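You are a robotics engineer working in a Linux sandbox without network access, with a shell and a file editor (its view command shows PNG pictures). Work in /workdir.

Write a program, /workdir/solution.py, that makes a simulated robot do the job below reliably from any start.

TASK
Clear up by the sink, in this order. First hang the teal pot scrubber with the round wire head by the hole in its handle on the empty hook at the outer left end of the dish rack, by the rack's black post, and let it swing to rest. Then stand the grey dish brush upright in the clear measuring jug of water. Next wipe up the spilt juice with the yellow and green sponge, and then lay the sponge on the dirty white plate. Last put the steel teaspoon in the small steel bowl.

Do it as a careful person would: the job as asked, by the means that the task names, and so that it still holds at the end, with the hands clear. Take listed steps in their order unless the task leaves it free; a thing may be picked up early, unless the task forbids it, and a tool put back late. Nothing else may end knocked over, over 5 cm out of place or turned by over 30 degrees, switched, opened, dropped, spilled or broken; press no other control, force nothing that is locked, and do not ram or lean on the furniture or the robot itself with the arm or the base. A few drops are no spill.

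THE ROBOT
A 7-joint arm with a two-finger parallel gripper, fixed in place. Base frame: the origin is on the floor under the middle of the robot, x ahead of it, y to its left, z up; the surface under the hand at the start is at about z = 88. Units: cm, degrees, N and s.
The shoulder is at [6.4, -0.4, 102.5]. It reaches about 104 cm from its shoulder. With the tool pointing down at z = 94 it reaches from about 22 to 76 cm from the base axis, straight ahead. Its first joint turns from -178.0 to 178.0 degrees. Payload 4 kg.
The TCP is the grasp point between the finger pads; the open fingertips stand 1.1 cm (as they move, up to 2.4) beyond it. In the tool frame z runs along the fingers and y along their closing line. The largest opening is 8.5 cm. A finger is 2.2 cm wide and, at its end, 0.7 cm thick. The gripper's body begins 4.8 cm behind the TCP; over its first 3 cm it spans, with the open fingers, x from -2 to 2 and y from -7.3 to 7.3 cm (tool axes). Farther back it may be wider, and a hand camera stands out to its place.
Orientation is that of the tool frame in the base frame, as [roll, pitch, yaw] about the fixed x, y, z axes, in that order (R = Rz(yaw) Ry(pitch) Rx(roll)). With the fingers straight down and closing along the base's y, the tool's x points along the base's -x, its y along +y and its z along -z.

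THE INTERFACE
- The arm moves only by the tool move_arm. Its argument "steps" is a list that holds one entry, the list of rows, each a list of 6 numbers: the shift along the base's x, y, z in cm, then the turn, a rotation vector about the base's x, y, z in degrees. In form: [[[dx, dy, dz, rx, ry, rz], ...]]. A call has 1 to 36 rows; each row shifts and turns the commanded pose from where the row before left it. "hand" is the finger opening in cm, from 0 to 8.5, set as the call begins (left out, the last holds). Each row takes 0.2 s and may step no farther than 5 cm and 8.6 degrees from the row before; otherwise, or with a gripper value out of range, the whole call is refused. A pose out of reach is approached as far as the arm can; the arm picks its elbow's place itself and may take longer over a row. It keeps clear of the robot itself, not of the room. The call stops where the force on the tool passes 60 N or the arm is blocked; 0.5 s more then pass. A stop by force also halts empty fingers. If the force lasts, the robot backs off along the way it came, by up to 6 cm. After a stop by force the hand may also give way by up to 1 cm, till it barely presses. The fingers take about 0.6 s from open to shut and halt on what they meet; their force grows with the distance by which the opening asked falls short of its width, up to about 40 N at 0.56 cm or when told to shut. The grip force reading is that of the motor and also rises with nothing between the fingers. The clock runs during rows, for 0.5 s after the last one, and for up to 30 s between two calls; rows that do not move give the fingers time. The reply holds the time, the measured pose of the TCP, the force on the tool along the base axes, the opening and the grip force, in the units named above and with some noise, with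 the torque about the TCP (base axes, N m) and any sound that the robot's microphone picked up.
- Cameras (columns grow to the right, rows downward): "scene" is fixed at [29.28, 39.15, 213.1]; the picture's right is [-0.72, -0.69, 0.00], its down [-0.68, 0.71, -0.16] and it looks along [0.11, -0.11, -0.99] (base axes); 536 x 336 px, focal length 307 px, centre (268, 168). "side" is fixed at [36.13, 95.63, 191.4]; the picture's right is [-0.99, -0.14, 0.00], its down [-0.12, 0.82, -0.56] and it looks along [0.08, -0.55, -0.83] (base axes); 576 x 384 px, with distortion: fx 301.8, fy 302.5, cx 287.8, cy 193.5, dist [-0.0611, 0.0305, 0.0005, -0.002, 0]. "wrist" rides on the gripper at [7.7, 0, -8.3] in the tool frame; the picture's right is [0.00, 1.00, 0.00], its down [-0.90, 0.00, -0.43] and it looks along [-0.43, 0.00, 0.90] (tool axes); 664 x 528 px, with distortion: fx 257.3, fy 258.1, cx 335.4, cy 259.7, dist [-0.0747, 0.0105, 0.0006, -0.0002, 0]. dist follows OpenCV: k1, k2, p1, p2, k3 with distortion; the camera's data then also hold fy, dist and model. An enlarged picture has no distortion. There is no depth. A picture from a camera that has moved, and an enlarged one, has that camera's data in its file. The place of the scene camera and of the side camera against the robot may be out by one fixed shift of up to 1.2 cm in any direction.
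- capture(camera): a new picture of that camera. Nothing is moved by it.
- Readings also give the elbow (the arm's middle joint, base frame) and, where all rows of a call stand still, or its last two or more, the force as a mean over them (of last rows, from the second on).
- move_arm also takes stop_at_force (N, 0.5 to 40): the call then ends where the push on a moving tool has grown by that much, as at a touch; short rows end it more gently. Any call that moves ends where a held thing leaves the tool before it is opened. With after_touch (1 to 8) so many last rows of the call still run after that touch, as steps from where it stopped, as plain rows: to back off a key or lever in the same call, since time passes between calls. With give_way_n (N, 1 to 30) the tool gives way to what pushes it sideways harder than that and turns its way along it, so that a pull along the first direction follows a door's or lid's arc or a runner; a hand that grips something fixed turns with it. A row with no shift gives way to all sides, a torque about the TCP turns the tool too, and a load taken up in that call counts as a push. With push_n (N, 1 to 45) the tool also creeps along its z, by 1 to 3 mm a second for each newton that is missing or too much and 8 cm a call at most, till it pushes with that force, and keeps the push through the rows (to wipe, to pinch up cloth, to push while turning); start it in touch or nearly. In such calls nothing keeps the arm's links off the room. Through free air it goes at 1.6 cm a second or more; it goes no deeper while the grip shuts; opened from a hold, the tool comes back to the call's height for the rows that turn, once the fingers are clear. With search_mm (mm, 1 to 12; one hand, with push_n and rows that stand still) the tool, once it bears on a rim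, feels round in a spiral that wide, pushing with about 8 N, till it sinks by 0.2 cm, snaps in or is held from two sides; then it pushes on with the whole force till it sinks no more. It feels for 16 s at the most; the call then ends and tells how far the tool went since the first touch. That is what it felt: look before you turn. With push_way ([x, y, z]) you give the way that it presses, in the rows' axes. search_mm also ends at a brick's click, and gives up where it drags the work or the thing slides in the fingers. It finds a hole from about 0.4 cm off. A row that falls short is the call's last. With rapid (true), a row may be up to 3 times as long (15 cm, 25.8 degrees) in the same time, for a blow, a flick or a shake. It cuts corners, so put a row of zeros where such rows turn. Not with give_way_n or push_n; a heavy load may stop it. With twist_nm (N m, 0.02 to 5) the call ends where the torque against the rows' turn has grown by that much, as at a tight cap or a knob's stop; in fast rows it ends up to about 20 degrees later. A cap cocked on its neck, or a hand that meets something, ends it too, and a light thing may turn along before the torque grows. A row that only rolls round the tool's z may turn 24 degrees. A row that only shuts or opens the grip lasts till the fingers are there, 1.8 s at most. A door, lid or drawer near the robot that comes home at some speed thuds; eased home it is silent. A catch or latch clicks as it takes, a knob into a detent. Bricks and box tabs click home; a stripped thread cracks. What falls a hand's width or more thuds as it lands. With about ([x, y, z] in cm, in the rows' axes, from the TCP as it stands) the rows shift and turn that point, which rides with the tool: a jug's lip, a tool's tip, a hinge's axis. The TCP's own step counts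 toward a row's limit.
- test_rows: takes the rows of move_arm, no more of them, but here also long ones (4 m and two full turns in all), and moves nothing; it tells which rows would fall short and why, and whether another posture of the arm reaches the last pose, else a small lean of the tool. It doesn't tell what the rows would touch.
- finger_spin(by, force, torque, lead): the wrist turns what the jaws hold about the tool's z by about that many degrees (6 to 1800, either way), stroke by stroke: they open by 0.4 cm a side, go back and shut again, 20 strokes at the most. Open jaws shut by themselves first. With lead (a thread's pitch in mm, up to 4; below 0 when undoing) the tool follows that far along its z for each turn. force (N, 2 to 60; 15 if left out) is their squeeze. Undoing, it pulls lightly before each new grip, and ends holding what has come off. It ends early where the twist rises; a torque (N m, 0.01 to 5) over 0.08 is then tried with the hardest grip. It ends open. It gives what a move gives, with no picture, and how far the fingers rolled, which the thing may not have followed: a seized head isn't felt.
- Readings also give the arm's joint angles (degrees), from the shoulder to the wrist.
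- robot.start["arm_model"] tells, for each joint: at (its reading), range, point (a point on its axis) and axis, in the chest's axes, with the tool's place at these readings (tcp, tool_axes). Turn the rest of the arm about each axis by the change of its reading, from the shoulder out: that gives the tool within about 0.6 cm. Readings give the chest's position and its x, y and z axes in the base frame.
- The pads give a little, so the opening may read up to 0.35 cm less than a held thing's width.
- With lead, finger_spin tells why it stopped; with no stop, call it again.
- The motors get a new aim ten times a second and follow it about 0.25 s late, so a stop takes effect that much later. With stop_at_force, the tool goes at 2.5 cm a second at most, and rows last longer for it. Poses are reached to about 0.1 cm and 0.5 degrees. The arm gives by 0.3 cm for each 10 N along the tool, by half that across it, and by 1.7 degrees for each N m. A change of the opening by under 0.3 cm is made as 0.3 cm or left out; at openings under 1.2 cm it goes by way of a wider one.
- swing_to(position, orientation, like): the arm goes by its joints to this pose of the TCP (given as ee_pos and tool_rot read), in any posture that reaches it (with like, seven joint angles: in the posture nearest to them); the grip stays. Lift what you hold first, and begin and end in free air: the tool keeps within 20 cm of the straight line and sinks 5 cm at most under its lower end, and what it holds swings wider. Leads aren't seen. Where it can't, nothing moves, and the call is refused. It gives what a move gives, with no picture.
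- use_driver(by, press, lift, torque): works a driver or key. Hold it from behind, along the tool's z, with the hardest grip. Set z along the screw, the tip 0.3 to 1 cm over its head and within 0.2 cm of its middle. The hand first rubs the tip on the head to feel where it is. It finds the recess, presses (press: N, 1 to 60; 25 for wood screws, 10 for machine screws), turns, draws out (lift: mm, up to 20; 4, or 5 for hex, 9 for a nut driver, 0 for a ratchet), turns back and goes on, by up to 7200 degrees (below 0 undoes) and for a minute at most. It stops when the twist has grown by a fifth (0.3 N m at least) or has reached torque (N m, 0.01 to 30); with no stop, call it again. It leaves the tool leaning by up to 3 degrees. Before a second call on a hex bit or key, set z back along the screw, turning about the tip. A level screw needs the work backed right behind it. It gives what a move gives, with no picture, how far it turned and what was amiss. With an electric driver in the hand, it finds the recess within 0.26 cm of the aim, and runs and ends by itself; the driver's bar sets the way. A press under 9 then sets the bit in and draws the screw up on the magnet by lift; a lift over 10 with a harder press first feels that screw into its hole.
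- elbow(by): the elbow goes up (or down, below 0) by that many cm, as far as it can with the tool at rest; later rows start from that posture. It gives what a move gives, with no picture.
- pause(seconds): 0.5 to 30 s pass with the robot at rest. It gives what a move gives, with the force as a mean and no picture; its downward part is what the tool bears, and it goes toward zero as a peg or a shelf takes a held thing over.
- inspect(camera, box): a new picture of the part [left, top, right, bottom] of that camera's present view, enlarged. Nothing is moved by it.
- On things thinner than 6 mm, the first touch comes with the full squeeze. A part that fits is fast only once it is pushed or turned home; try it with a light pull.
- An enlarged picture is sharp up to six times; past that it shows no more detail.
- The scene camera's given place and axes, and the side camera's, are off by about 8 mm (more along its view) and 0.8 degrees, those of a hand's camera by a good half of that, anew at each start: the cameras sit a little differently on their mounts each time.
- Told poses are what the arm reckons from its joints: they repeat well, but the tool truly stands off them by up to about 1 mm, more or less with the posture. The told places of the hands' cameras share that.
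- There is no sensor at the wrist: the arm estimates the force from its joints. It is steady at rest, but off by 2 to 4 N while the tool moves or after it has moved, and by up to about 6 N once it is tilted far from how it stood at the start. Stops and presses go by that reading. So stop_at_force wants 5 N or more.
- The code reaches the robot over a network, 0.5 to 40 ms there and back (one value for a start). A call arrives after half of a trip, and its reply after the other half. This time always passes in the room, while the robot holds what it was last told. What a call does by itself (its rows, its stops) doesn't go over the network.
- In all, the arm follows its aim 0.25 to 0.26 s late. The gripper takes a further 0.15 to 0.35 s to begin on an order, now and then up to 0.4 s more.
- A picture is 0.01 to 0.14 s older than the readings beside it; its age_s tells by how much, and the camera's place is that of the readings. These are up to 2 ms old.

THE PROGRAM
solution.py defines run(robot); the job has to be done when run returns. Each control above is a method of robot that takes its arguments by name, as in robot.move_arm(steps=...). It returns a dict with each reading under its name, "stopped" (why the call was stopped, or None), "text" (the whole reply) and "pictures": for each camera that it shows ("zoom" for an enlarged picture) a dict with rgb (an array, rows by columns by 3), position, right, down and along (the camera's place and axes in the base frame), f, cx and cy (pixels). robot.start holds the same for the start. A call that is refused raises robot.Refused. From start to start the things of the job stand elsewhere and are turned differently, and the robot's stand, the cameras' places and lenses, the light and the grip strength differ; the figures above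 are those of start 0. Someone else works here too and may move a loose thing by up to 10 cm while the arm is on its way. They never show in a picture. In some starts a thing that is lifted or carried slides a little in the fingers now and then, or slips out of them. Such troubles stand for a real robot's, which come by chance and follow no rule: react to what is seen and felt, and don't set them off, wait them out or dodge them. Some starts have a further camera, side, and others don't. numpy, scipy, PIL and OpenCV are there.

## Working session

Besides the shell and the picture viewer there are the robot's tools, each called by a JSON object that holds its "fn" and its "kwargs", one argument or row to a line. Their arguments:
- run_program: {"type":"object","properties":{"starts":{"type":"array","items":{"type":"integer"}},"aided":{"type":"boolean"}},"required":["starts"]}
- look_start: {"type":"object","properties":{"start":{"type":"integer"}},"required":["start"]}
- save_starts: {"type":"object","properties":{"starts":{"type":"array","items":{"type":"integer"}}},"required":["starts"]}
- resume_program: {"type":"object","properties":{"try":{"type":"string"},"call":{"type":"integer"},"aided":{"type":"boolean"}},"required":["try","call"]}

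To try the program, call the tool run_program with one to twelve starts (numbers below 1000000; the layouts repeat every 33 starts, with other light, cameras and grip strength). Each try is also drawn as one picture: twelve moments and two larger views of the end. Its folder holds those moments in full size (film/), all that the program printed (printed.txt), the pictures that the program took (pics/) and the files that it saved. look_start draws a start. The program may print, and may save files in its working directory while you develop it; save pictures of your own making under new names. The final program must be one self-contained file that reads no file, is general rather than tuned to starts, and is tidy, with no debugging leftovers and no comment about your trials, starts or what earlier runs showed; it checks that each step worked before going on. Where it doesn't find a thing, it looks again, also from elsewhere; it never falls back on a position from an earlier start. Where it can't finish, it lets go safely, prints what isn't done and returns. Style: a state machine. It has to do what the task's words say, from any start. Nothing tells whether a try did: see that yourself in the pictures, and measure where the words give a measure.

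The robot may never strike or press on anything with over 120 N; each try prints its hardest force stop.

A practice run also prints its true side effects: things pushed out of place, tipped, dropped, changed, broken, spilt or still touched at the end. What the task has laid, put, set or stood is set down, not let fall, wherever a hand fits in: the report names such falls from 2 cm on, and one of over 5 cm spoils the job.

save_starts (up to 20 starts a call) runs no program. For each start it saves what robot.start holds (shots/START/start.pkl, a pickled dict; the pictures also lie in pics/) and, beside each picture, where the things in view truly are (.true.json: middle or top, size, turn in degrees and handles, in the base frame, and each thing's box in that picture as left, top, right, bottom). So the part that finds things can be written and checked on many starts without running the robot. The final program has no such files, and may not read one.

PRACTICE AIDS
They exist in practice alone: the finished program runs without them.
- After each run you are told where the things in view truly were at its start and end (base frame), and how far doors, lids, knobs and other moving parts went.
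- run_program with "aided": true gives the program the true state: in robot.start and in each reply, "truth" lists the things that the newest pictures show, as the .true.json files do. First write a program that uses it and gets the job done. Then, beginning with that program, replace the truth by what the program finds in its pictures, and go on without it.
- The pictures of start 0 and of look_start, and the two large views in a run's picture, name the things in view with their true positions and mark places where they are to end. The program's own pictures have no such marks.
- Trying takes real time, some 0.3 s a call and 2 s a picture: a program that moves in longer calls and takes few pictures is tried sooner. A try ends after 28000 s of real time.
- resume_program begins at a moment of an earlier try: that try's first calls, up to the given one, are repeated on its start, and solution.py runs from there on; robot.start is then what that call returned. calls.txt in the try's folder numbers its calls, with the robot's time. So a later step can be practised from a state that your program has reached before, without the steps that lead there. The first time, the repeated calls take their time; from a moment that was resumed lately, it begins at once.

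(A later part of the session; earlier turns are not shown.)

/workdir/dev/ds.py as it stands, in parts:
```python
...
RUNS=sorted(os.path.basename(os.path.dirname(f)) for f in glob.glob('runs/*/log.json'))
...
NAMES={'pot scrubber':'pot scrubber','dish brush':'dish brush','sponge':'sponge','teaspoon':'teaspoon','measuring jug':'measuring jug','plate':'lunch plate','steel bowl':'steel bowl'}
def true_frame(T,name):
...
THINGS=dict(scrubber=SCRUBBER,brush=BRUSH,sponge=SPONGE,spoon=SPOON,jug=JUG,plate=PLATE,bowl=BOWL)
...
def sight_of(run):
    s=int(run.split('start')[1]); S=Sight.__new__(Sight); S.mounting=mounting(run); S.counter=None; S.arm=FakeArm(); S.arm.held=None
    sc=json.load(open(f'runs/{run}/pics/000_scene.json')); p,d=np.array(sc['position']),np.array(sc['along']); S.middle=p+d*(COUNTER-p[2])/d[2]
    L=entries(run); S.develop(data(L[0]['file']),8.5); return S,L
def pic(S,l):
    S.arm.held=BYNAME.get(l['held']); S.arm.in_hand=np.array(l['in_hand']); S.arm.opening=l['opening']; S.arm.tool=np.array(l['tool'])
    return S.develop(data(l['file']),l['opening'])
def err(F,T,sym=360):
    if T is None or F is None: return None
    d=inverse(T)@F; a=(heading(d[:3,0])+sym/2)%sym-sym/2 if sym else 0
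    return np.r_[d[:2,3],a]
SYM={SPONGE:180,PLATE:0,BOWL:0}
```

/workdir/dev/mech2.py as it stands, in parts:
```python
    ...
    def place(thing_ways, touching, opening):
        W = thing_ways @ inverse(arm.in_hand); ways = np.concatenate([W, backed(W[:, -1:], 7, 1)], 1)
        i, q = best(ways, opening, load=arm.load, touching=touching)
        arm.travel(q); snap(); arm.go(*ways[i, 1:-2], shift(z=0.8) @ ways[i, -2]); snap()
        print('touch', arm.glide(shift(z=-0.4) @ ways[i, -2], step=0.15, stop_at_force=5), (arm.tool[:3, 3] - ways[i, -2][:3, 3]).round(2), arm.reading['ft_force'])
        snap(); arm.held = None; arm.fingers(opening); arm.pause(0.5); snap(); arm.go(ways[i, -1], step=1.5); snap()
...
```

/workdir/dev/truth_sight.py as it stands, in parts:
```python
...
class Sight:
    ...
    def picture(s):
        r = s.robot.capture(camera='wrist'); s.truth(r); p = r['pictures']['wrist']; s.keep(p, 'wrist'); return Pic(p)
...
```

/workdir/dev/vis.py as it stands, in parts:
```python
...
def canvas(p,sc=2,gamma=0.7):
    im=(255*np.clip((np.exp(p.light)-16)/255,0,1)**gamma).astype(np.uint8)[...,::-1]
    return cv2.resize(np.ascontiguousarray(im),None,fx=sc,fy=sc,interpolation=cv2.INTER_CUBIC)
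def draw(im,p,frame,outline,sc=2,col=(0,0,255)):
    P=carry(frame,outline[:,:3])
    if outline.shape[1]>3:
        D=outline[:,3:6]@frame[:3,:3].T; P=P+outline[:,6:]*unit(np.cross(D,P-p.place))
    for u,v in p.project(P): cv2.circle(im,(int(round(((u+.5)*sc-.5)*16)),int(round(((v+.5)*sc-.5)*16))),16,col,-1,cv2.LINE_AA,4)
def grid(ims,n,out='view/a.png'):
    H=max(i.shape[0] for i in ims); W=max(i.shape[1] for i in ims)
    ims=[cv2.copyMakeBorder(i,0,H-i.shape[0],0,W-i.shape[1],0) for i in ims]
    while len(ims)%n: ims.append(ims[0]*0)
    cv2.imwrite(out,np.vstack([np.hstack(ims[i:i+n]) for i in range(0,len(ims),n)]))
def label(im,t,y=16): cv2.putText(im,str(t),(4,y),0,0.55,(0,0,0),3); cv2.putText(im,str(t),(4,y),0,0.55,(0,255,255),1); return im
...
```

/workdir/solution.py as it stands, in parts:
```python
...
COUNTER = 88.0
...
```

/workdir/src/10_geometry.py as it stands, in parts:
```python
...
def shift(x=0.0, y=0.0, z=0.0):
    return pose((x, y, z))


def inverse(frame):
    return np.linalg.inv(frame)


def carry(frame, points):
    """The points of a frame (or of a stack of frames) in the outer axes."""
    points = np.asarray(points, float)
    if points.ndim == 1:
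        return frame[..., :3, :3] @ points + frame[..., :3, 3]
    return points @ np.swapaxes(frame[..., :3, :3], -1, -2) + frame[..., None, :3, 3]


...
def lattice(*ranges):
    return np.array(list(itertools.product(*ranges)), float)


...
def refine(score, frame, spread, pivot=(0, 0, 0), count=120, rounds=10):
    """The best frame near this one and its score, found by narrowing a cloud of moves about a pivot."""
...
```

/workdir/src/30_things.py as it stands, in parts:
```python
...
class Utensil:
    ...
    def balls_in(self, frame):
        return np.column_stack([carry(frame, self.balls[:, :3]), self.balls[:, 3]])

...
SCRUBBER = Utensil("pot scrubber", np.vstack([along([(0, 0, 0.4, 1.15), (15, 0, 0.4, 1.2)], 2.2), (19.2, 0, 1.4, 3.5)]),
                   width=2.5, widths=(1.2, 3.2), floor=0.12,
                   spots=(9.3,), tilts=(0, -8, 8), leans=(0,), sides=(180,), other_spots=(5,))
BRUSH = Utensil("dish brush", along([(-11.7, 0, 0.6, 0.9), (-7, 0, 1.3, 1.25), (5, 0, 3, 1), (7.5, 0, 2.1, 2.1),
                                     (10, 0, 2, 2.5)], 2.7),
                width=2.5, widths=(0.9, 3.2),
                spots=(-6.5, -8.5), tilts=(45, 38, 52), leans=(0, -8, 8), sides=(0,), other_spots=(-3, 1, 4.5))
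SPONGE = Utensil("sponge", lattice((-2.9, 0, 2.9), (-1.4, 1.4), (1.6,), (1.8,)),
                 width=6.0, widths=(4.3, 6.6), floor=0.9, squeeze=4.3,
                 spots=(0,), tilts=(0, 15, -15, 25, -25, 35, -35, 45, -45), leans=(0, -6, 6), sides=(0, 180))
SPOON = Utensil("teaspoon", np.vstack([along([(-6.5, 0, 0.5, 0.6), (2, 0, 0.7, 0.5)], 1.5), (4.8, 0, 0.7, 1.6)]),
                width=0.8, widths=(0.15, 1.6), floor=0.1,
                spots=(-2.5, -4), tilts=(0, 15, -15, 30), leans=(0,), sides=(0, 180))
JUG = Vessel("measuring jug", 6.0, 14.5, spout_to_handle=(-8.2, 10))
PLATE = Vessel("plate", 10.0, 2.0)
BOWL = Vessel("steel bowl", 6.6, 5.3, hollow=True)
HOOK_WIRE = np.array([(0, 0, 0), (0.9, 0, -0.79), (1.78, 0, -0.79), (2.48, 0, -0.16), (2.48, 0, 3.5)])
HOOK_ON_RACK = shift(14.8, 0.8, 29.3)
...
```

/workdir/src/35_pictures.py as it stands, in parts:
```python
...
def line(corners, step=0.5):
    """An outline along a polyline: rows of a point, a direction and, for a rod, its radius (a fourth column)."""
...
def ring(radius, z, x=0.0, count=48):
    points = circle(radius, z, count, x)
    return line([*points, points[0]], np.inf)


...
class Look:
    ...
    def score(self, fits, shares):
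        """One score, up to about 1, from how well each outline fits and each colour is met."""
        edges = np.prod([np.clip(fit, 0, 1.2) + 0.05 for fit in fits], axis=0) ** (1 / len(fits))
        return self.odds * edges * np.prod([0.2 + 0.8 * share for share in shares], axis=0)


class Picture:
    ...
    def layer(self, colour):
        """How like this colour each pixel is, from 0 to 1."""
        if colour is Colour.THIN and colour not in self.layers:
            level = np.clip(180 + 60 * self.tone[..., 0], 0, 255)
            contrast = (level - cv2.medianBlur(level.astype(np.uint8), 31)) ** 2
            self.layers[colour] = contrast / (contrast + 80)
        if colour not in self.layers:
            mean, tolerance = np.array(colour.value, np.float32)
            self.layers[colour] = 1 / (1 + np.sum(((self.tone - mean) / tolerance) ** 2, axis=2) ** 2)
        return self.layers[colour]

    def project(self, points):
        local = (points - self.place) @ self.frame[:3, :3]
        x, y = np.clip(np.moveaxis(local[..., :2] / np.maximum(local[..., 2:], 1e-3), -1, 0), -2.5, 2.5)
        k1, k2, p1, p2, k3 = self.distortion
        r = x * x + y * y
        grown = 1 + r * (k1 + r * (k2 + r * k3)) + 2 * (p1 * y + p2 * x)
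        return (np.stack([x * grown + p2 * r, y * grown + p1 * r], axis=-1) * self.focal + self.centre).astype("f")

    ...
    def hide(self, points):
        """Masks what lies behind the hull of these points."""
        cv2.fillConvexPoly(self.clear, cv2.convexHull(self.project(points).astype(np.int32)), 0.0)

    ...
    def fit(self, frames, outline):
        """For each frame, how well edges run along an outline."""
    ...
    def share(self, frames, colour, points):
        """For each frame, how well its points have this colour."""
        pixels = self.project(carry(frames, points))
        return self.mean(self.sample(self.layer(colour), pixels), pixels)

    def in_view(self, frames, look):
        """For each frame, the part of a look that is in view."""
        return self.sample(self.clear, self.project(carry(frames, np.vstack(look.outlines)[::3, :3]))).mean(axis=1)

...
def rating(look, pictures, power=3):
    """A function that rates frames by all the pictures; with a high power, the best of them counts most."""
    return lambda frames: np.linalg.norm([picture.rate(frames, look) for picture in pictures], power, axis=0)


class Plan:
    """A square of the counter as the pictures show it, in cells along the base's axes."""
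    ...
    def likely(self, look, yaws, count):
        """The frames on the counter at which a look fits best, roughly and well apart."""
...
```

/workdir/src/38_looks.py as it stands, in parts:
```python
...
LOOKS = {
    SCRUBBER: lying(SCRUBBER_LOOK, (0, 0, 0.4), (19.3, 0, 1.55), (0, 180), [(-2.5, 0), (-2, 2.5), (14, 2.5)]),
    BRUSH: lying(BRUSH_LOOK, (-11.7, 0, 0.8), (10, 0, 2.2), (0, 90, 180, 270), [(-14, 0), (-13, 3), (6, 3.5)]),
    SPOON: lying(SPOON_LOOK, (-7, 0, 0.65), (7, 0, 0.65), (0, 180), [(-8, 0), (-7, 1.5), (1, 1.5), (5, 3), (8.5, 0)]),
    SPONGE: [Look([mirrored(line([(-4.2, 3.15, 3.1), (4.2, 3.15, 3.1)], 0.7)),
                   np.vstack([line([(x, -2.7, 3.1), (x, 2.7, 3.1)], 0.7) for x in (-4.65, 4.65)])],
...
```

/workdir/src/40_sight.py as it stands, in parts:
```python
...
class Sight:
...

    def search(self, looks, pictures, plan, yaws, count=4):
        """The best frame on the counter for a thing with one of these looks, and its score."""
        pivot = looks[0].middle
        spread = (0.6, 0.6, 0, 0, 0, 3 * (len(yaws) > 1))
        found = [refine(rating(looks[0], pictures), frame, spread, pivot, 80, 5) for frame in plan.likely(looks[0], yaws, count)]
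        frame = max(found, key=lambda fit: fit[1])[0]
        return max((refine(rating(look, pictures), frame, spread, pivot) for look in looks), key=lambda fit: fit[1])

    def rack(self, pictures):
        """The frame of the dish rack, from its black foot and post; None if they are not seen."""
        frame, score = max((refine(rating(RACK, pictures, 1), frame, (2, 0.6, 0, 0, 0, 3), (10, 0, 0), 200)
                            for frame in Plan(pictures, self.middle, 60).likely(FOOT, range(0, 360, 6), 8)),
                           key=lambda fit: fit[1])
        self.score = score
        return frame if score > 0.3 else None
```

```bash
cd /workdir && python - <<'E'
s=open('src/35_pictures.py').read()
s=s.replace('''            contrast = (level - cv2.medianBlur(level.astype(np.uint8), 31)) ** 2
''','''            reach = int(np.clip(3 * self.focal[0] / (self.place[2] - COUNTER), 5, 100))
            contrast = (level - cv2.medianBlur(level.astype(np.uint8), 2 * reach + 1)) ** 2
''')
open('src/35_pictures.py','w').write(s)
s=open('src/40_sight.py').read()
a=s.index('    def search('); b=s.index('    def rack(')
s=s[:a]+'''    def hide_load(self, picture):
        if self.arm.held:
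            balls = self.arm.held.balls_in(picture.tool @ self.arm.in_hand)
            corners = balls[:, None, :3] + (0.75 * balls[:, 3:, None] + 0.2) * lattice(*[(-1, 1)] * 3)
            for pair in zip(corners, corners[1:]):
                picture.hide(np.vstack(pair))
        return picture

    @staticmethod
    def fitted(thing, pictures, frame, spread=0.6):
        """The frame on the counter near this one at which a thing best fits the pictures, and its score."""
        looks = LOOKS[thing]
        return max((refine(rating(look, pictures), frame, (spread, spread, 0, 0, 0, 5 * spread), looks[0].middle)
                    for look in looks), key=lambda fit: fit[1])

    def candidates(self, thing, pictures, near=None):
        """The frames on the counter at which a thing may be, with their scores, the best first."""
        look = LOOKS[thing][0]
        plan = Plan(pictures, self.middle, 60) if near is None else Plan(pictures, near[:2, 3], 24)
        fits = [refine(rating(look, pictures), frame, (0.6, 0.6, 0, 0, 0, 4), look.middle, 80, 5)
                for frame in plan.likely(look, YAWS.get(thing, range(0, 360, 6)), 6)]
        return sorted(fits, key=lambda fit: -fit[1])

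'''+s[b:]
open('src/40_sight.py','w').write(s)
s=open('src/38_looks.py').read()
s=s.replace("FOOT = ","YAWS = {SPONGE: range(0, 180, 10), JUG: range(0, 360, 10), PLATE: [0], BOWL: [0]}\nFOOT = ",1)
open('src/38_looks.py','w').write(s)
E
cd dev; cat >> ds.py <<'E'
UT={'hang':SCRUBBER,'stan':BRUSH,'wipe':SPONGE,'lay ':SPONGE,'put ':SPOON}; VE={'stan':JUG,'lay ':PLATE,'put ':BOWL}
E
cat > t10.py <<'E'
from ds import *
mode=sys.argv[1]; rows={}
for run in RUNS:
    S,L=sight_of(run)
    for l in L:
        st=l['stack']; k=l['step'][:4]
        if mode=='u':
            if st[:2]==['find','pick'] or st[:3]==['look_at','find','recover']: th=UT[k]
            else: continue
        else:
            if st[:3]==['look_at','find','approach'] or st[:2]==['look_at','is_in_vessel']: th=VE[k]
            else: continue
        t=l['truth'].get(NAMES[th.name]); 
        if t is None or t['centre'][2]>91 and mode=='u': continue
        TF=true_frame(l['truth'],th.name); p=S.hide_load(pic(S,l))
        c=S.candidates(th,[p],TF@shift(3,2)); F,sc=S.fitted(th,[p],c[0][0])
        fs=max([s for f,s in c if np.linalg.norm(carry(f,LOOKS[th][0].middle)-carry(TF,LOOKS[th][0].middle))>5]+[0])
        rows.setdefault(th.name,[]).append(f"{run[9:]:>2} {l['call']:3d} h{p.place[2]-88:.0f} {sc:.2f}/{fs:.2f} {err(F,TF,SYM.get(th,360))}")
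for n,r in rows.items():
    print(n)
    for i in range(0,len(r),3): print('   '+' | '.join(f'{x:50s}' for x in r[i:i+3]))
E
(python t10.py u > /tmp/a.txt 2>&1 &  python t10.py v > /tmp/b.txt 2>&1; wait); cat /tmp/a.txt /tmp/b.txt
```

```text
pot scrubber
    0  32 h22 0.59/0.14 [ 0.06 -0.14  0.47]           |  4  31 h20 0.51/0.00 [-0.1   0.1  -0.45]           |  6  29 h21 0.65/0.15 [ 0.03 -0.03 -0.35]          
   11  34 h20 0.64/0.00 [-0.14  0.09  0.05]           | 15  29 h21 0.66/0.13 [-0.08 -0.07 -0.03]           | 18  32 h20 0.61/0.12 [ 0.04 -0.05  0.33]          
   19  30 h21 0.64/0.11 [-0.02 -0.18  0.26]           |  2  32 h22 0.66/0.14 [-0.02 -0.1   0.11]           | 20  31 h21 0.67/0.00 [-0.18  0.06 -0.44]          
   20  41 h35 0.61/0.13 [-0.24  0.16 -1.03]           | 20  44 h21 0.67/0.10 [-0.2   0.2  -0.89]           | 20 100 h21 0.69/0.00 [-0.18  0.07 -0.06]          
   24  32 h23 0.65/0.13 [-0.22 -0.04 -0.26]           | 24  41 h36 0.47/0.13 [-0.26 -0.   -0.54]           | 24  45 h23 0.51/0.02 [-0.18  0.02 -0.3 ]          
   26  34 h22 0.66/0.00 [-0.08 -0.04 -0.26]           | 26  42 h36 0.48/0.00 [-0.23 -0.19  0.23]           | 26  46 h22 0.48/0.00 [-0.12 -0.08 -0.22]          
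   26  58 h36 0.49/0.09 [-0.17 -0.13  0.06]           | 26  62 h22 0.55/0.00 [-0.07 -0.   -0.18]           | 26  74 h36 0.45/0.11 [-0.3  -0.15  0.03]          
   26  78 h22 0.48/0.09 [-0.15 -0.07 -0.18]           | 26  90 h36 0.42/0.10 [-0.28 -0.13 -0.08]           | 26  95 h22 0.47/0.00 [-0.17 -0.07  0.1 ]          
   26 108 h36 0.36/0.09 [-0.28 -0.05 -0.17]           | 26 113 h22 0.44/0.09 [-0.1  -0.05 -0.46]           | 26 152 h22 0.61/0.11 [-0.1   0.04 -0.48]          
   29  30 h20 0.55/0.00 [-0.11  0.06  0.2 ]           | 29  38 h35 0.58/0.15 [-0.28  0.14  0.31]           | 29  42 h20 0.57/0.00 [-0.2   0.03  0.74]          
   31  31 h21 0.63/0.00 [ 0.04 -0.12 -0.38]           |  7  32 h21 0.64/0.00 [-0.02 -0.13  0.17]           |  9  30 h20 0.65/0.00 [-0.01  0.02 -0.08]          
dish brush
    0  71 h23 0.34/0.22 [-0.03 -0.   -0.47]           |  4  75 h22 0.45/0.20 [-0.25 -0.26 -0.87]           |  4  93 h20 0.38/0.29 [-0.05 -0.26 -0.46]          
    4 106 h20 0.41/0.33 [ 0.49 -0.48  0.59]           |  6  70 h23 0.40/0.17 [-0.11 -0.04  0.94]           |  6  95 h22 0.46/0.27 [-0.24 -0.07 -0.8 ]          
   11  80 h22 0.31/0.25 [ 0.59 -0.17 -1.24]           | 15  73 h22 0.33/0.25 [ 0.49  0.06 -0.64]           | 18  75 h21 0.31/0.21 [-0.12 -0.12 -0.52]          
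   19  71 h22 0.50/0.30 [-0.2   0.    0.66]           |  2  73 h22 0.34/0.25 [-0.17 -0.07 -0.52]           | 20 153 h22 0.36/0.28 [ 0.65 -0.23 -0.97]          
   24  90 h23 0.40/0.27 [ 0.73 -0.43  1.38]           | 26 191 h22 0.40/0.13 [-0.57 -0.1  -0.77]           | 26 208 h36 0.24/0.18 [ -1.32  -0.81 175.05]       
   26 216 h23 0.41/0.21 [  1.95  -0.43 180.  ]        | 29  86 h21 0.40/0.20 [ 0.57 -0.53  1.51]           | 31  72 h22 0.38/0.22 [-0.22  0.13  0.  ]          
   31  81 h33 0.37/0.13 [-0.32  0.25  0.62]           | 31  85 h22 0.40/0.24 [ 0.24 -0.26  2.45]           |  7  77 h22 0.46/0.24 [-0.17 -0.07 -0.25]          
    9  72 h21 0.33/0.24 [ 0.56 -0.11 -0.74]          
sponge
    0 105 h23 0.75/0.00 [-0.02 -0.05  0.17]           |  4 141 h20 0.97/0.00 [-0.12  0.11 -0.81]           |  6 130 h23 0.77/0.00 [0.06 0.1  0.13]             
   11 123 h22 0.75/0.00 [-0.13  0.03 -0.31]           | 15 111 h23 0.90/0.00 [-0.07 -0.05 -0.15]           | 18 109 h22 0.95/0.00 [ 0.01  0.06 -0.08]          
   19 117 h19 0.80/0.00 [-0.12  0.12 -0.19]           |  2 111 h23 0.77/0.00 [ 0.05  0.05 -0.24]           | 20 187 h23 0.78/0.00 [-0.11  0.14 -0.55]          
   24 135 h20 0.87/0.17 [ 0.15 -0.01 -0.32]           | 26 253 h23 0.80/0.00 [-0.07  0.01  0.09]           | 29 130 h21 0.81/0.00 [-0.17  0.09  0.02]          
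    7 115 h23 0.79/0.00 [-0.06  0.07 -0.18]           |  9 106 h21 0.77/0.00 [-0.02  0.07 -0.35]          
teaspoon
    0 142 h22 0.31/0.06 [-0.01  0.15  3.35]           |  0 154 h22 0.30/0.08 [0.01 0.5  0.17]              |  0 168 h22 0.27/0.07 [-0.78  0.02  0.88]          
    4 175 h20 0.27/0.05 [-0.98  0.17  0.29]           |  6 163 h21 0.28/0.07 [-0.51  0.23  3.07]           |  6 177 h21 0.33/0.10 [-0.04 -0.49  2.32]          
    6 189 h21 0.27/0.10 [-0.4  -0.2   5.25]           | 11 162 h22 0.34/0.06 [-0.1   0.17  2.81]           | 15 150 h21 0.29/0.12 [-0.42 -0.14  0.17]          
   18 148 h18 0.25/0.09 [-0.11 -0.06 -0.04]           | 19 159 h23 0.30/0.06 [-0.2   0.38  1.71]           |  2 150 h22 0.34/0.09 [-0.06  0.41  0.73]          
    2 162 h36 0.33/0.09 [0.09 0.49 0.74]              |  2 166 h22 0.36/0.09 [-0.3   0.44  0.08]           | 20 224 h21 0.35/0.09 [ 0.02  0.05 -1.01]          
   24 177 h22 0.27/0.12 [-0.32 -0.    0.22]           | 26 290 h22 0.38/0.05 [-0.15 -0.2  -3.15]           | 26 304 h36 0.17/0.11 [0.5  0.28 3.2 ]             
   26 308 h23 0.25/0.10 [-0.16  0.42 -2.66]           | 29 171 h18 0.18/0.18 [  24.03  -12.6  -177.93]     | 29 184 h34 0.27/0.12 [-0.49 -0.03 -1.52]          
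   29 190 h18 0.18/0.16 [ 19.93 -11.45  29.43]        | 29 202 h34 0.42/0.13 [-0.31  0.02 -0.39]           | 29 206 h20 0.22/0.21 [  22.68   -8.65 -133.79]    
    7 154 h19 0.32/0.06 [ 0.26 -0.48  0.27]           |  9 144 h20 0.24/0.07 [-0.09  0.05 -0.12]           |  9 164 h32 0.13/0.11 [-0.09  0.28 -2.58]          
    9 169 h17 0.12/0.12 [ 27.55  10.22 179.  ]        |  9 183 h32 0.14/0.14 [ -8.36   1.78 -92.67]        |  9 188 h17 0.14/0.14 [30.28 10.26  4.08]          
    9 201 h32 0.15/0.15 [ -8.43   1.71 -91.6 ]        |  9 207 h17 0.13/0.12 [ 29.26  11.75 160.63]        |  9 220 h32 0.15/0.15 [ -8.43   1.87 -92.57]       
    9 224 h17 0.19/0.15 [ 26.76  13.49 147.09]        |  9 237 h32 0.15/0.15 [ -8.34   1.79 -92.72]        |  9 241 h17 0.12/0.12 [ 29.35  12.03 164.44]       
    9 253 h32 0.14/0.14 [ -8.35   1.66 -92.27]        |  9 257 h17 0.13/0.12 [30.12 10.24  4.33]           |  9 269 h32 0.13/0.13 [ -8.42   1.79 -92.72]       
    9 273 h17 0.12/0.12 [30.29 10.27  3.7 ]          
measuring jug
    0 101 h47 0.50/0.21 [  -0.12   -0.3  -116.1 ]     |  4 136 h46 0.74/0.25 [-0.33  0.18  7.25]           |  6 124 h45 0.50/0.26 [ -0.11   0.1  164.35]       
   11  92 h41 0.81/0.00 [-0.07 -0.09  2.04]           | 11 119 h46 0.62/0.24 [ 0.23 -0.28  2.01]           | 15  87 h41 0.67/0.00 [ -0.12   0.2  121.68]       
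   15 108 h46 0.65/0.00 [-0.45 -0.12 -0.63]           | 18  86 h41 0.62/0.00 [ -0.19   0.03 179.82]        | 18 104 h44 0.58/0.26 [0.03 0.3  1.23]             
   19  84 h39 0.64/0.00 [-0.21 -0.1   1.57]           | 19 112 h47 0.56/0.00 [-0.06  0.26 96.75]           |  2  85 h42 0.73/0.00 [-0.24 -0.04 -0.44]          
    2 106 h45 0.61/0.00 [-0.06 -0.18 -0.24]           | 20 164 h41 0.82/0.00 [-0.2   0.    0.82]           | 20 183 h47 0.59/0.23 [-0.06  0.08 -0.37]          
   24 105 h42 0.73/0.39 [-0.05 -0.03  0.08]           | 24 130 h47 0.54/0.00 [-0.31  0.27 -2.81]           | 26 226 h34 0.61/0.00 [-0.04 -0.29 -2.78]          
   26 248 h48 0.51/0.00 [-0.24 -0.05  1.88]           | 29 100 h41 0.63/0.00 [  0.16   0.24 104.34]        | 29 125 h46 0.50/0.22 [   0.12   -0.1  -112.89]    
   31  97 h41 0.74/0.00 [-0.38  0.09  0.65]           | 31 117 h44 0.63/0.22 [-0.18  0.11  1.43]           | 31 122 h44 0.68/0.00 [-0.5  -0.08 -0.25]          
    7  88 h41 0.73/0.00 [-0.11 -0.03 -0.03]           |  7 110 h47 0.63/0.00 [-0.14 -0.13  0.7 ]           |  9  83 h40 0.72/0.00 [-0.02 -0.21  0.25]          
    9 102 h44 0.63/0.00 [-0.03 -0.27 -0.62]          
plate
    0 137 h35 0.62/0.16 [-0.13 -0.12  0.  ]           |  4 171 h33 0.51/0.24 [-0.04 -0.27  0.  ]           |  6 160 h34 0.56/0.22 [-0.03  0.01  0.  ]          
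   11 144 h33 0.67/0.14 [-0.14 -0.22  0.  ]           | 11 156 h31 0.47/0.10 [ 0.07 -0.17  0.  ]           | 15 134 h35 0.51/0.14 [-0.14  0.21  0.  ]          
   15 147 h34 0.53/0.11 [-0.18  0.2   0.  ]           | 18 131 h33 0.62/0.09 [0.02 0.08 0.  ]              | 18 143 h31 0.58/0.16 [-0.02  0.11  0.  ]          
   19 137 h33 0.69/0.00 [-0.21  0.06  0.  ]           | 19 152 h34 0.65/0.19 [-0.01 -0.16  0.  ]           |  2 132 h34 0.70/0.00 [-0.09  0.07  0.  ]          
    2 145 h33 0.44/0.10 [ 0.01 -0.01  0.  ]           | 20 206 h33 0.63/0.10 [0.12 0.12 0.  ]              | 20 219 h32 0.47/0.11 [0.01 0.08 0.  ]             
   24 156 h34 0.48/0.09 [-0.02  0.27  0.  ]           | 24 172 h35 0.51/0.12 [-0.09  0.31  0.  ]           | 26 273 h34 0.68/0.00 [-0.1  0.   0. ]             
   26 286 h35 0.63/0.00 [-0.14 -0.17  0.  ]           | 29 151 h35 0.63/0.16 [ 0.08 -0.25  0.  ]           | 29 166 h33 0.55/0.25 [ 0.06 -0.19  0.  ]          
    7 137 h35 0.68/0.19 [ 0.09 -0.09  0.  ]           |  7 151 h34 0.67/0.20 [ 0.04 -0.05  0.  ]           |  9 127 h32 0.59/0.16 [ 0.08 -0.16  0.  ]          
    9 139 h31 0.51/0.13 [ 0.19 -0.09  0.  ]          
steel bowl
    0 190 h30 0.37/0.13 [ 0.13 -0.43  0.  ]           |  4 197 h29 0.49/0.22 [-0.28  0.36  0.  ]           |  6 214 h40 0.43/0.27 [0.15 0.11 0.  ]             
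   11 173 h27 0.33/0.20 [-0.18 -0.1   0.  ]           | 11 190 h29 0.37/0.22 [0.19 0.05 0.  ]              | 15 160 h32 0.41/0.25 [0.53 0.15 0.  ]             
   18 158 h27 0.37/0.25 [ 0.26 -0.32  0.  ]           | 18 175 h29 0.41/0.18 [-0.12  0.1   0.  ]           | 19 169 h28 0.41/0.21 [-0.   -0.28  0.  ]          
   19 188 h30 0.43/0.23 [-0.32  0.08  0.  ]           |  2 177 h28 0.36/0.28 [ 0.05 -0.18  0.  ]           |  2 195 h31 0.35/0.23 [ 0.52 -0.08  0.  ]          
   20 235 h28 0.41/0.24 [-0.26 -0.24  0.  ]           | 20 256 h30 0.36/0.23 [-0.08  0.54  0.  ]           | 24 187 h33 0.45/0.25 [-0.39  0.12  0.  ]          
   26 317 h28 0.35/0.20 [-0.44 -0.08  0.  ]           | 26 334 h31 0.30/0.23 [-0.05  0.23  0.  ]           | 29 216 h32 0.40/0.24 [ 0.64 -0.25  0.  ]          
   29 231 h29 0.40/0.17 [-0.16 -0.12  0.  ]           |  7 167 h28 0.41/0.22 [0.26 0.03 0.  ]              |  7 185 h30 0.40/0.24 [-0.11 -0.12  0.  ]          
    9 155 h27 0.35/0.25 [-0.47  0.18  0.  ]          
```

```bash
cd /workdir/dev; cat > t11.py <<'E'
from ds import *
ims=[]
for a in sys.argv[1:]:
    s,c,n=a.split(':'); run=[r for r in RUNS if r.endswith('start'+s)][-1]; S,L=sight_of(run); l=[l for l in L if l['call']==int(c)][0]; th=THINGS[n]
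    p=S.hide_load(pic(S,l)); TF=true_frame(l['known'],th.name)
    F,sc,k=max(((*refine(rating(k,[p]),TF,(.3,.3,0,0,0,2),k.middle),k) for k in LOOKS[th]),key=lambda f:f[1])
    px=p.project(carry(F,np.vstack(k.outlines)[:,:3])); m=(px.max(0)+px.min(0))/2; z=min(3,420/np.ptp(px,axis=0).max()/1.15); im=canvas(p,z,.8)
    for o in k.outlines: draw(im,p,F,o,z)
    for c_,o in k.colours: draw(im,p,F,o,z,(0,200,0))
    u,v=(m*z).astype(int); R=220
    im=cv2.copyMakeBorder(im,R,R,R,R,0)[max(v,0):v+2*R,max(u,0):u+2*R].copy()
    label(im,f'{a} {sc:.2f} v{p.in_view(F[None],k)[0]:.2f} k{list(LOOKS[th]).index(k)}'); label(im,str(np.r_[[p.fit(F[None],o)[0] for o in k.outlines],[p.share(F[None],*c)[0] for c in k.colours]]),36); ims.append(im)
grid(ims,4)
E
python t11.py 29:171:spoon 29:206:spoon 9:164:spoon 9:169:spoon 4:175:spoon 6:189:spoon 0:168:spoon 26:304:spoon 11:80:brush 18:75:brush 26:216:brush 2:195:bowl
```

```text
(no output)
```

View /workdir/view/a.png

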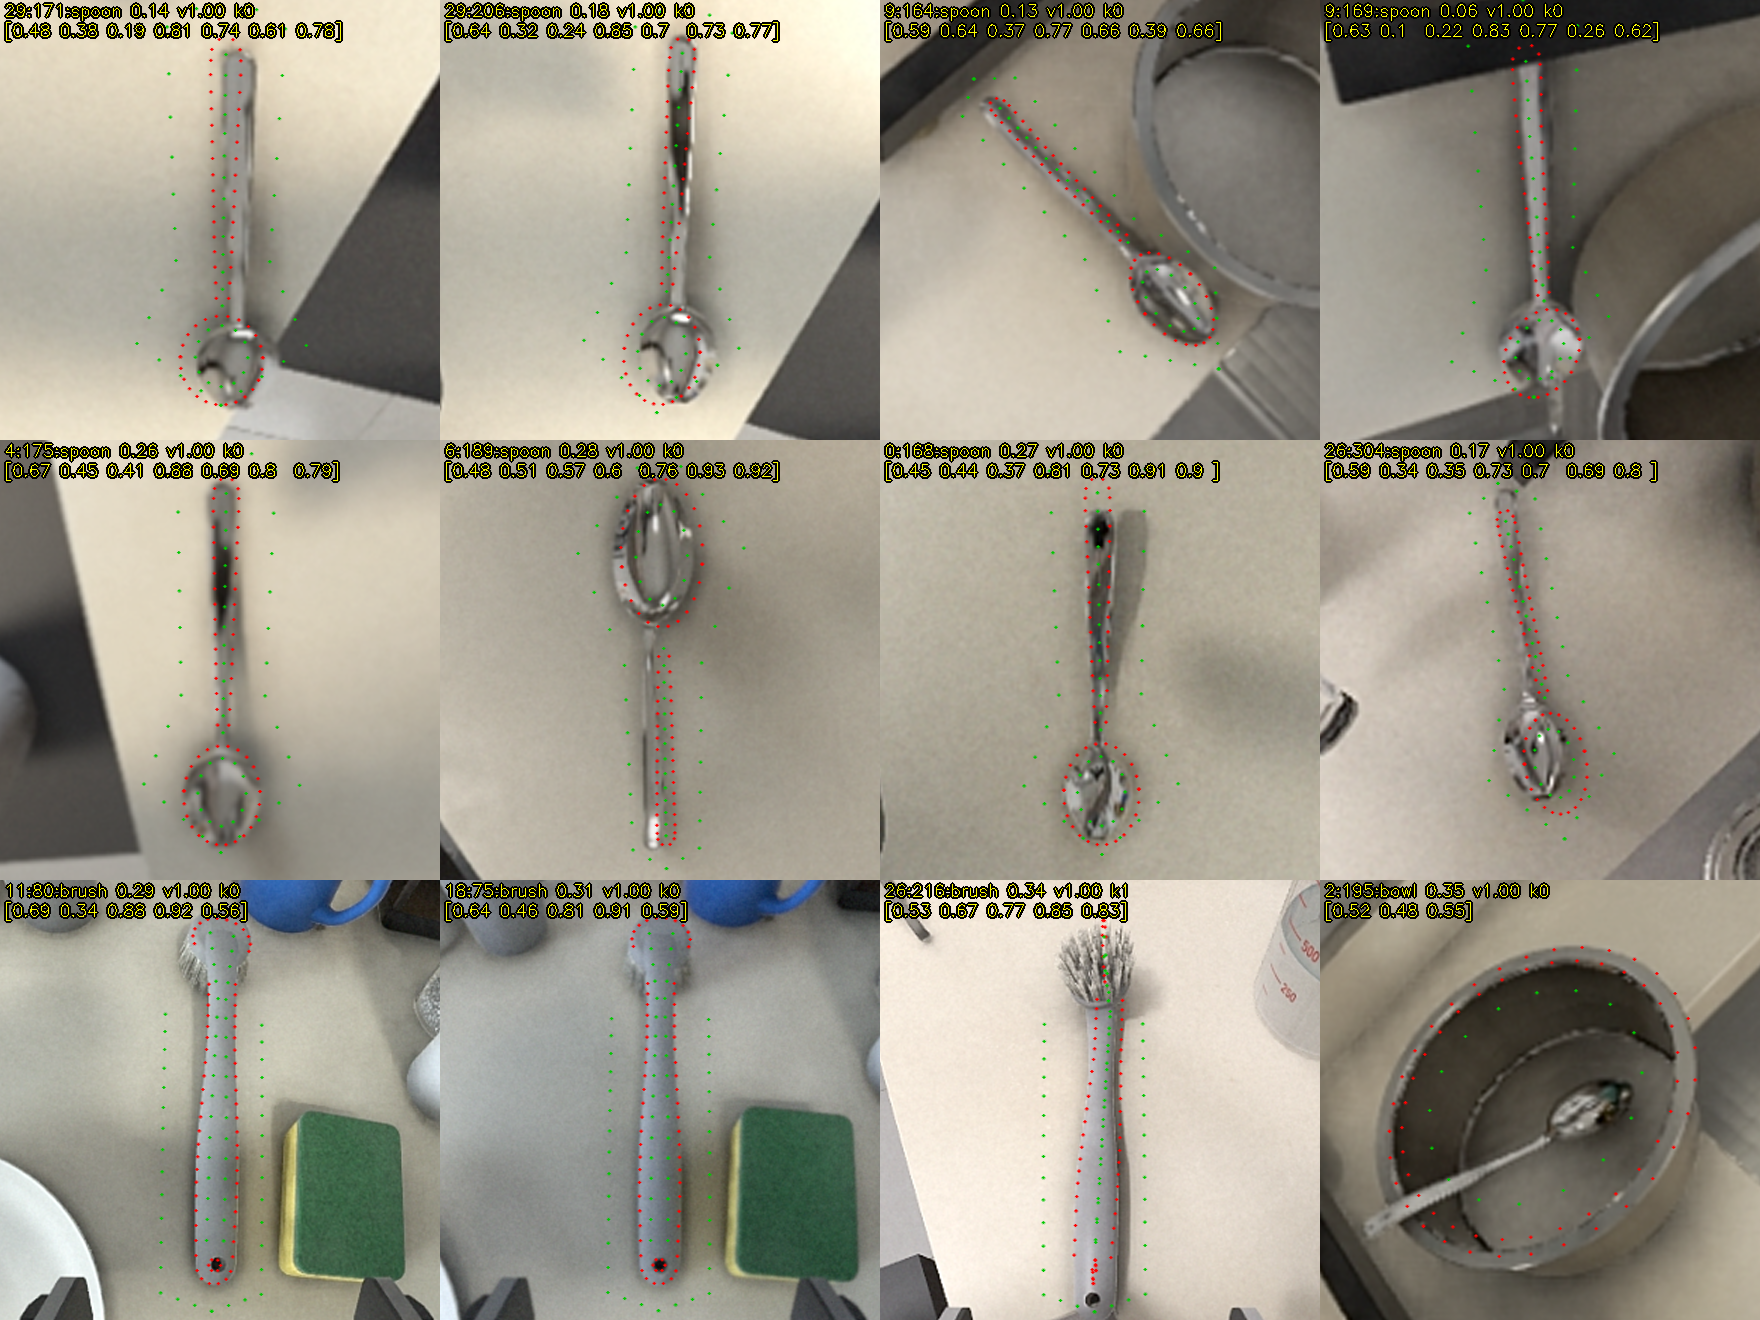

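```bash
cd /workdir/dev; cat > t12.py <<'E'
from ds import *
acc={}
Rs=np.arange(5.6,7.7,.1); Zs=(4.8,5.3,5.8)
tot=np.zeros((3,len(Rs))); n=0
for run in RUNS:
    S,L=sight_of(run)
    for l in L:
        if l['step'][:4]=='put ' and l['stack'][0]=='look_at' and 'steel bowl' in l['truth'] and l['stack'][2]!='recover':
            p=S.hide_load(pic(S,l)); TF=true_frame(l['truth'],'steel bowl'); n+=1
            for i,z in enumerate(Zs): tot[i]+=[p.fit(TF[None],ring(r,z))[0] for r in Rs]
print(Rs); print(tot/n)
E
python t12.py
```

```text
[5.6 5.7 5.8 5.9 6.  6.1 6.2 6.3 6.4 6.5 6.6 6.7 6.8 6.9 7.  7.1 7.2 7.3 7.4 7.5 7.6 7.7]
[[0.01 0.03 0.05 0.07 0.09 0.12 0.15 0.19 0.24 0.28 0.34 0.4  0.44 0.48 0.51 0.52 0.5  0.47 0.43 0.4  0.36 0.33]
 [0.01 0.03 0.05 0.08 0.11 0.15 0.21 0.28 0.36 0.45 0.52 0.54 0.52 0.48 0.43 0.4  0.4  0.44 0.47 0.48 0.45 0.37]
 [0.08 0.11 0.16 0.21 0.25 0.3  0.34 0.37 0.39 0.4  0.42 0.43 0.43 0.43 0.41 0.4  0.39 0.39 0.39 0.37 0.34 0.29]]
```

```bash
cd /workdir/dev; cat > t13.py <<'E'
from ds import *
ims=[]
for run in ('018_start2','018_start31','017_start4'):
    S,L=sight_of(run); H=true_frame(L[5]['known'],'rack')@HOOK_ON_RACK
    for l in [l for l in L if l['stack'][0]=='find_hook'][:3]:
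        p=pic(S,l); im=canvas(p,1,.7); draw(im,p,H,line(np.insert(HOOK_WIRE,3,.14,axis=1),.3),1)
        ims.append(label(im,f"{run} {carry(inverse(H),p.place).round()} f{p.focal[0]:.0f}"))
grid(ims,3)
E
python t13.py
```

```text
(no output)
```

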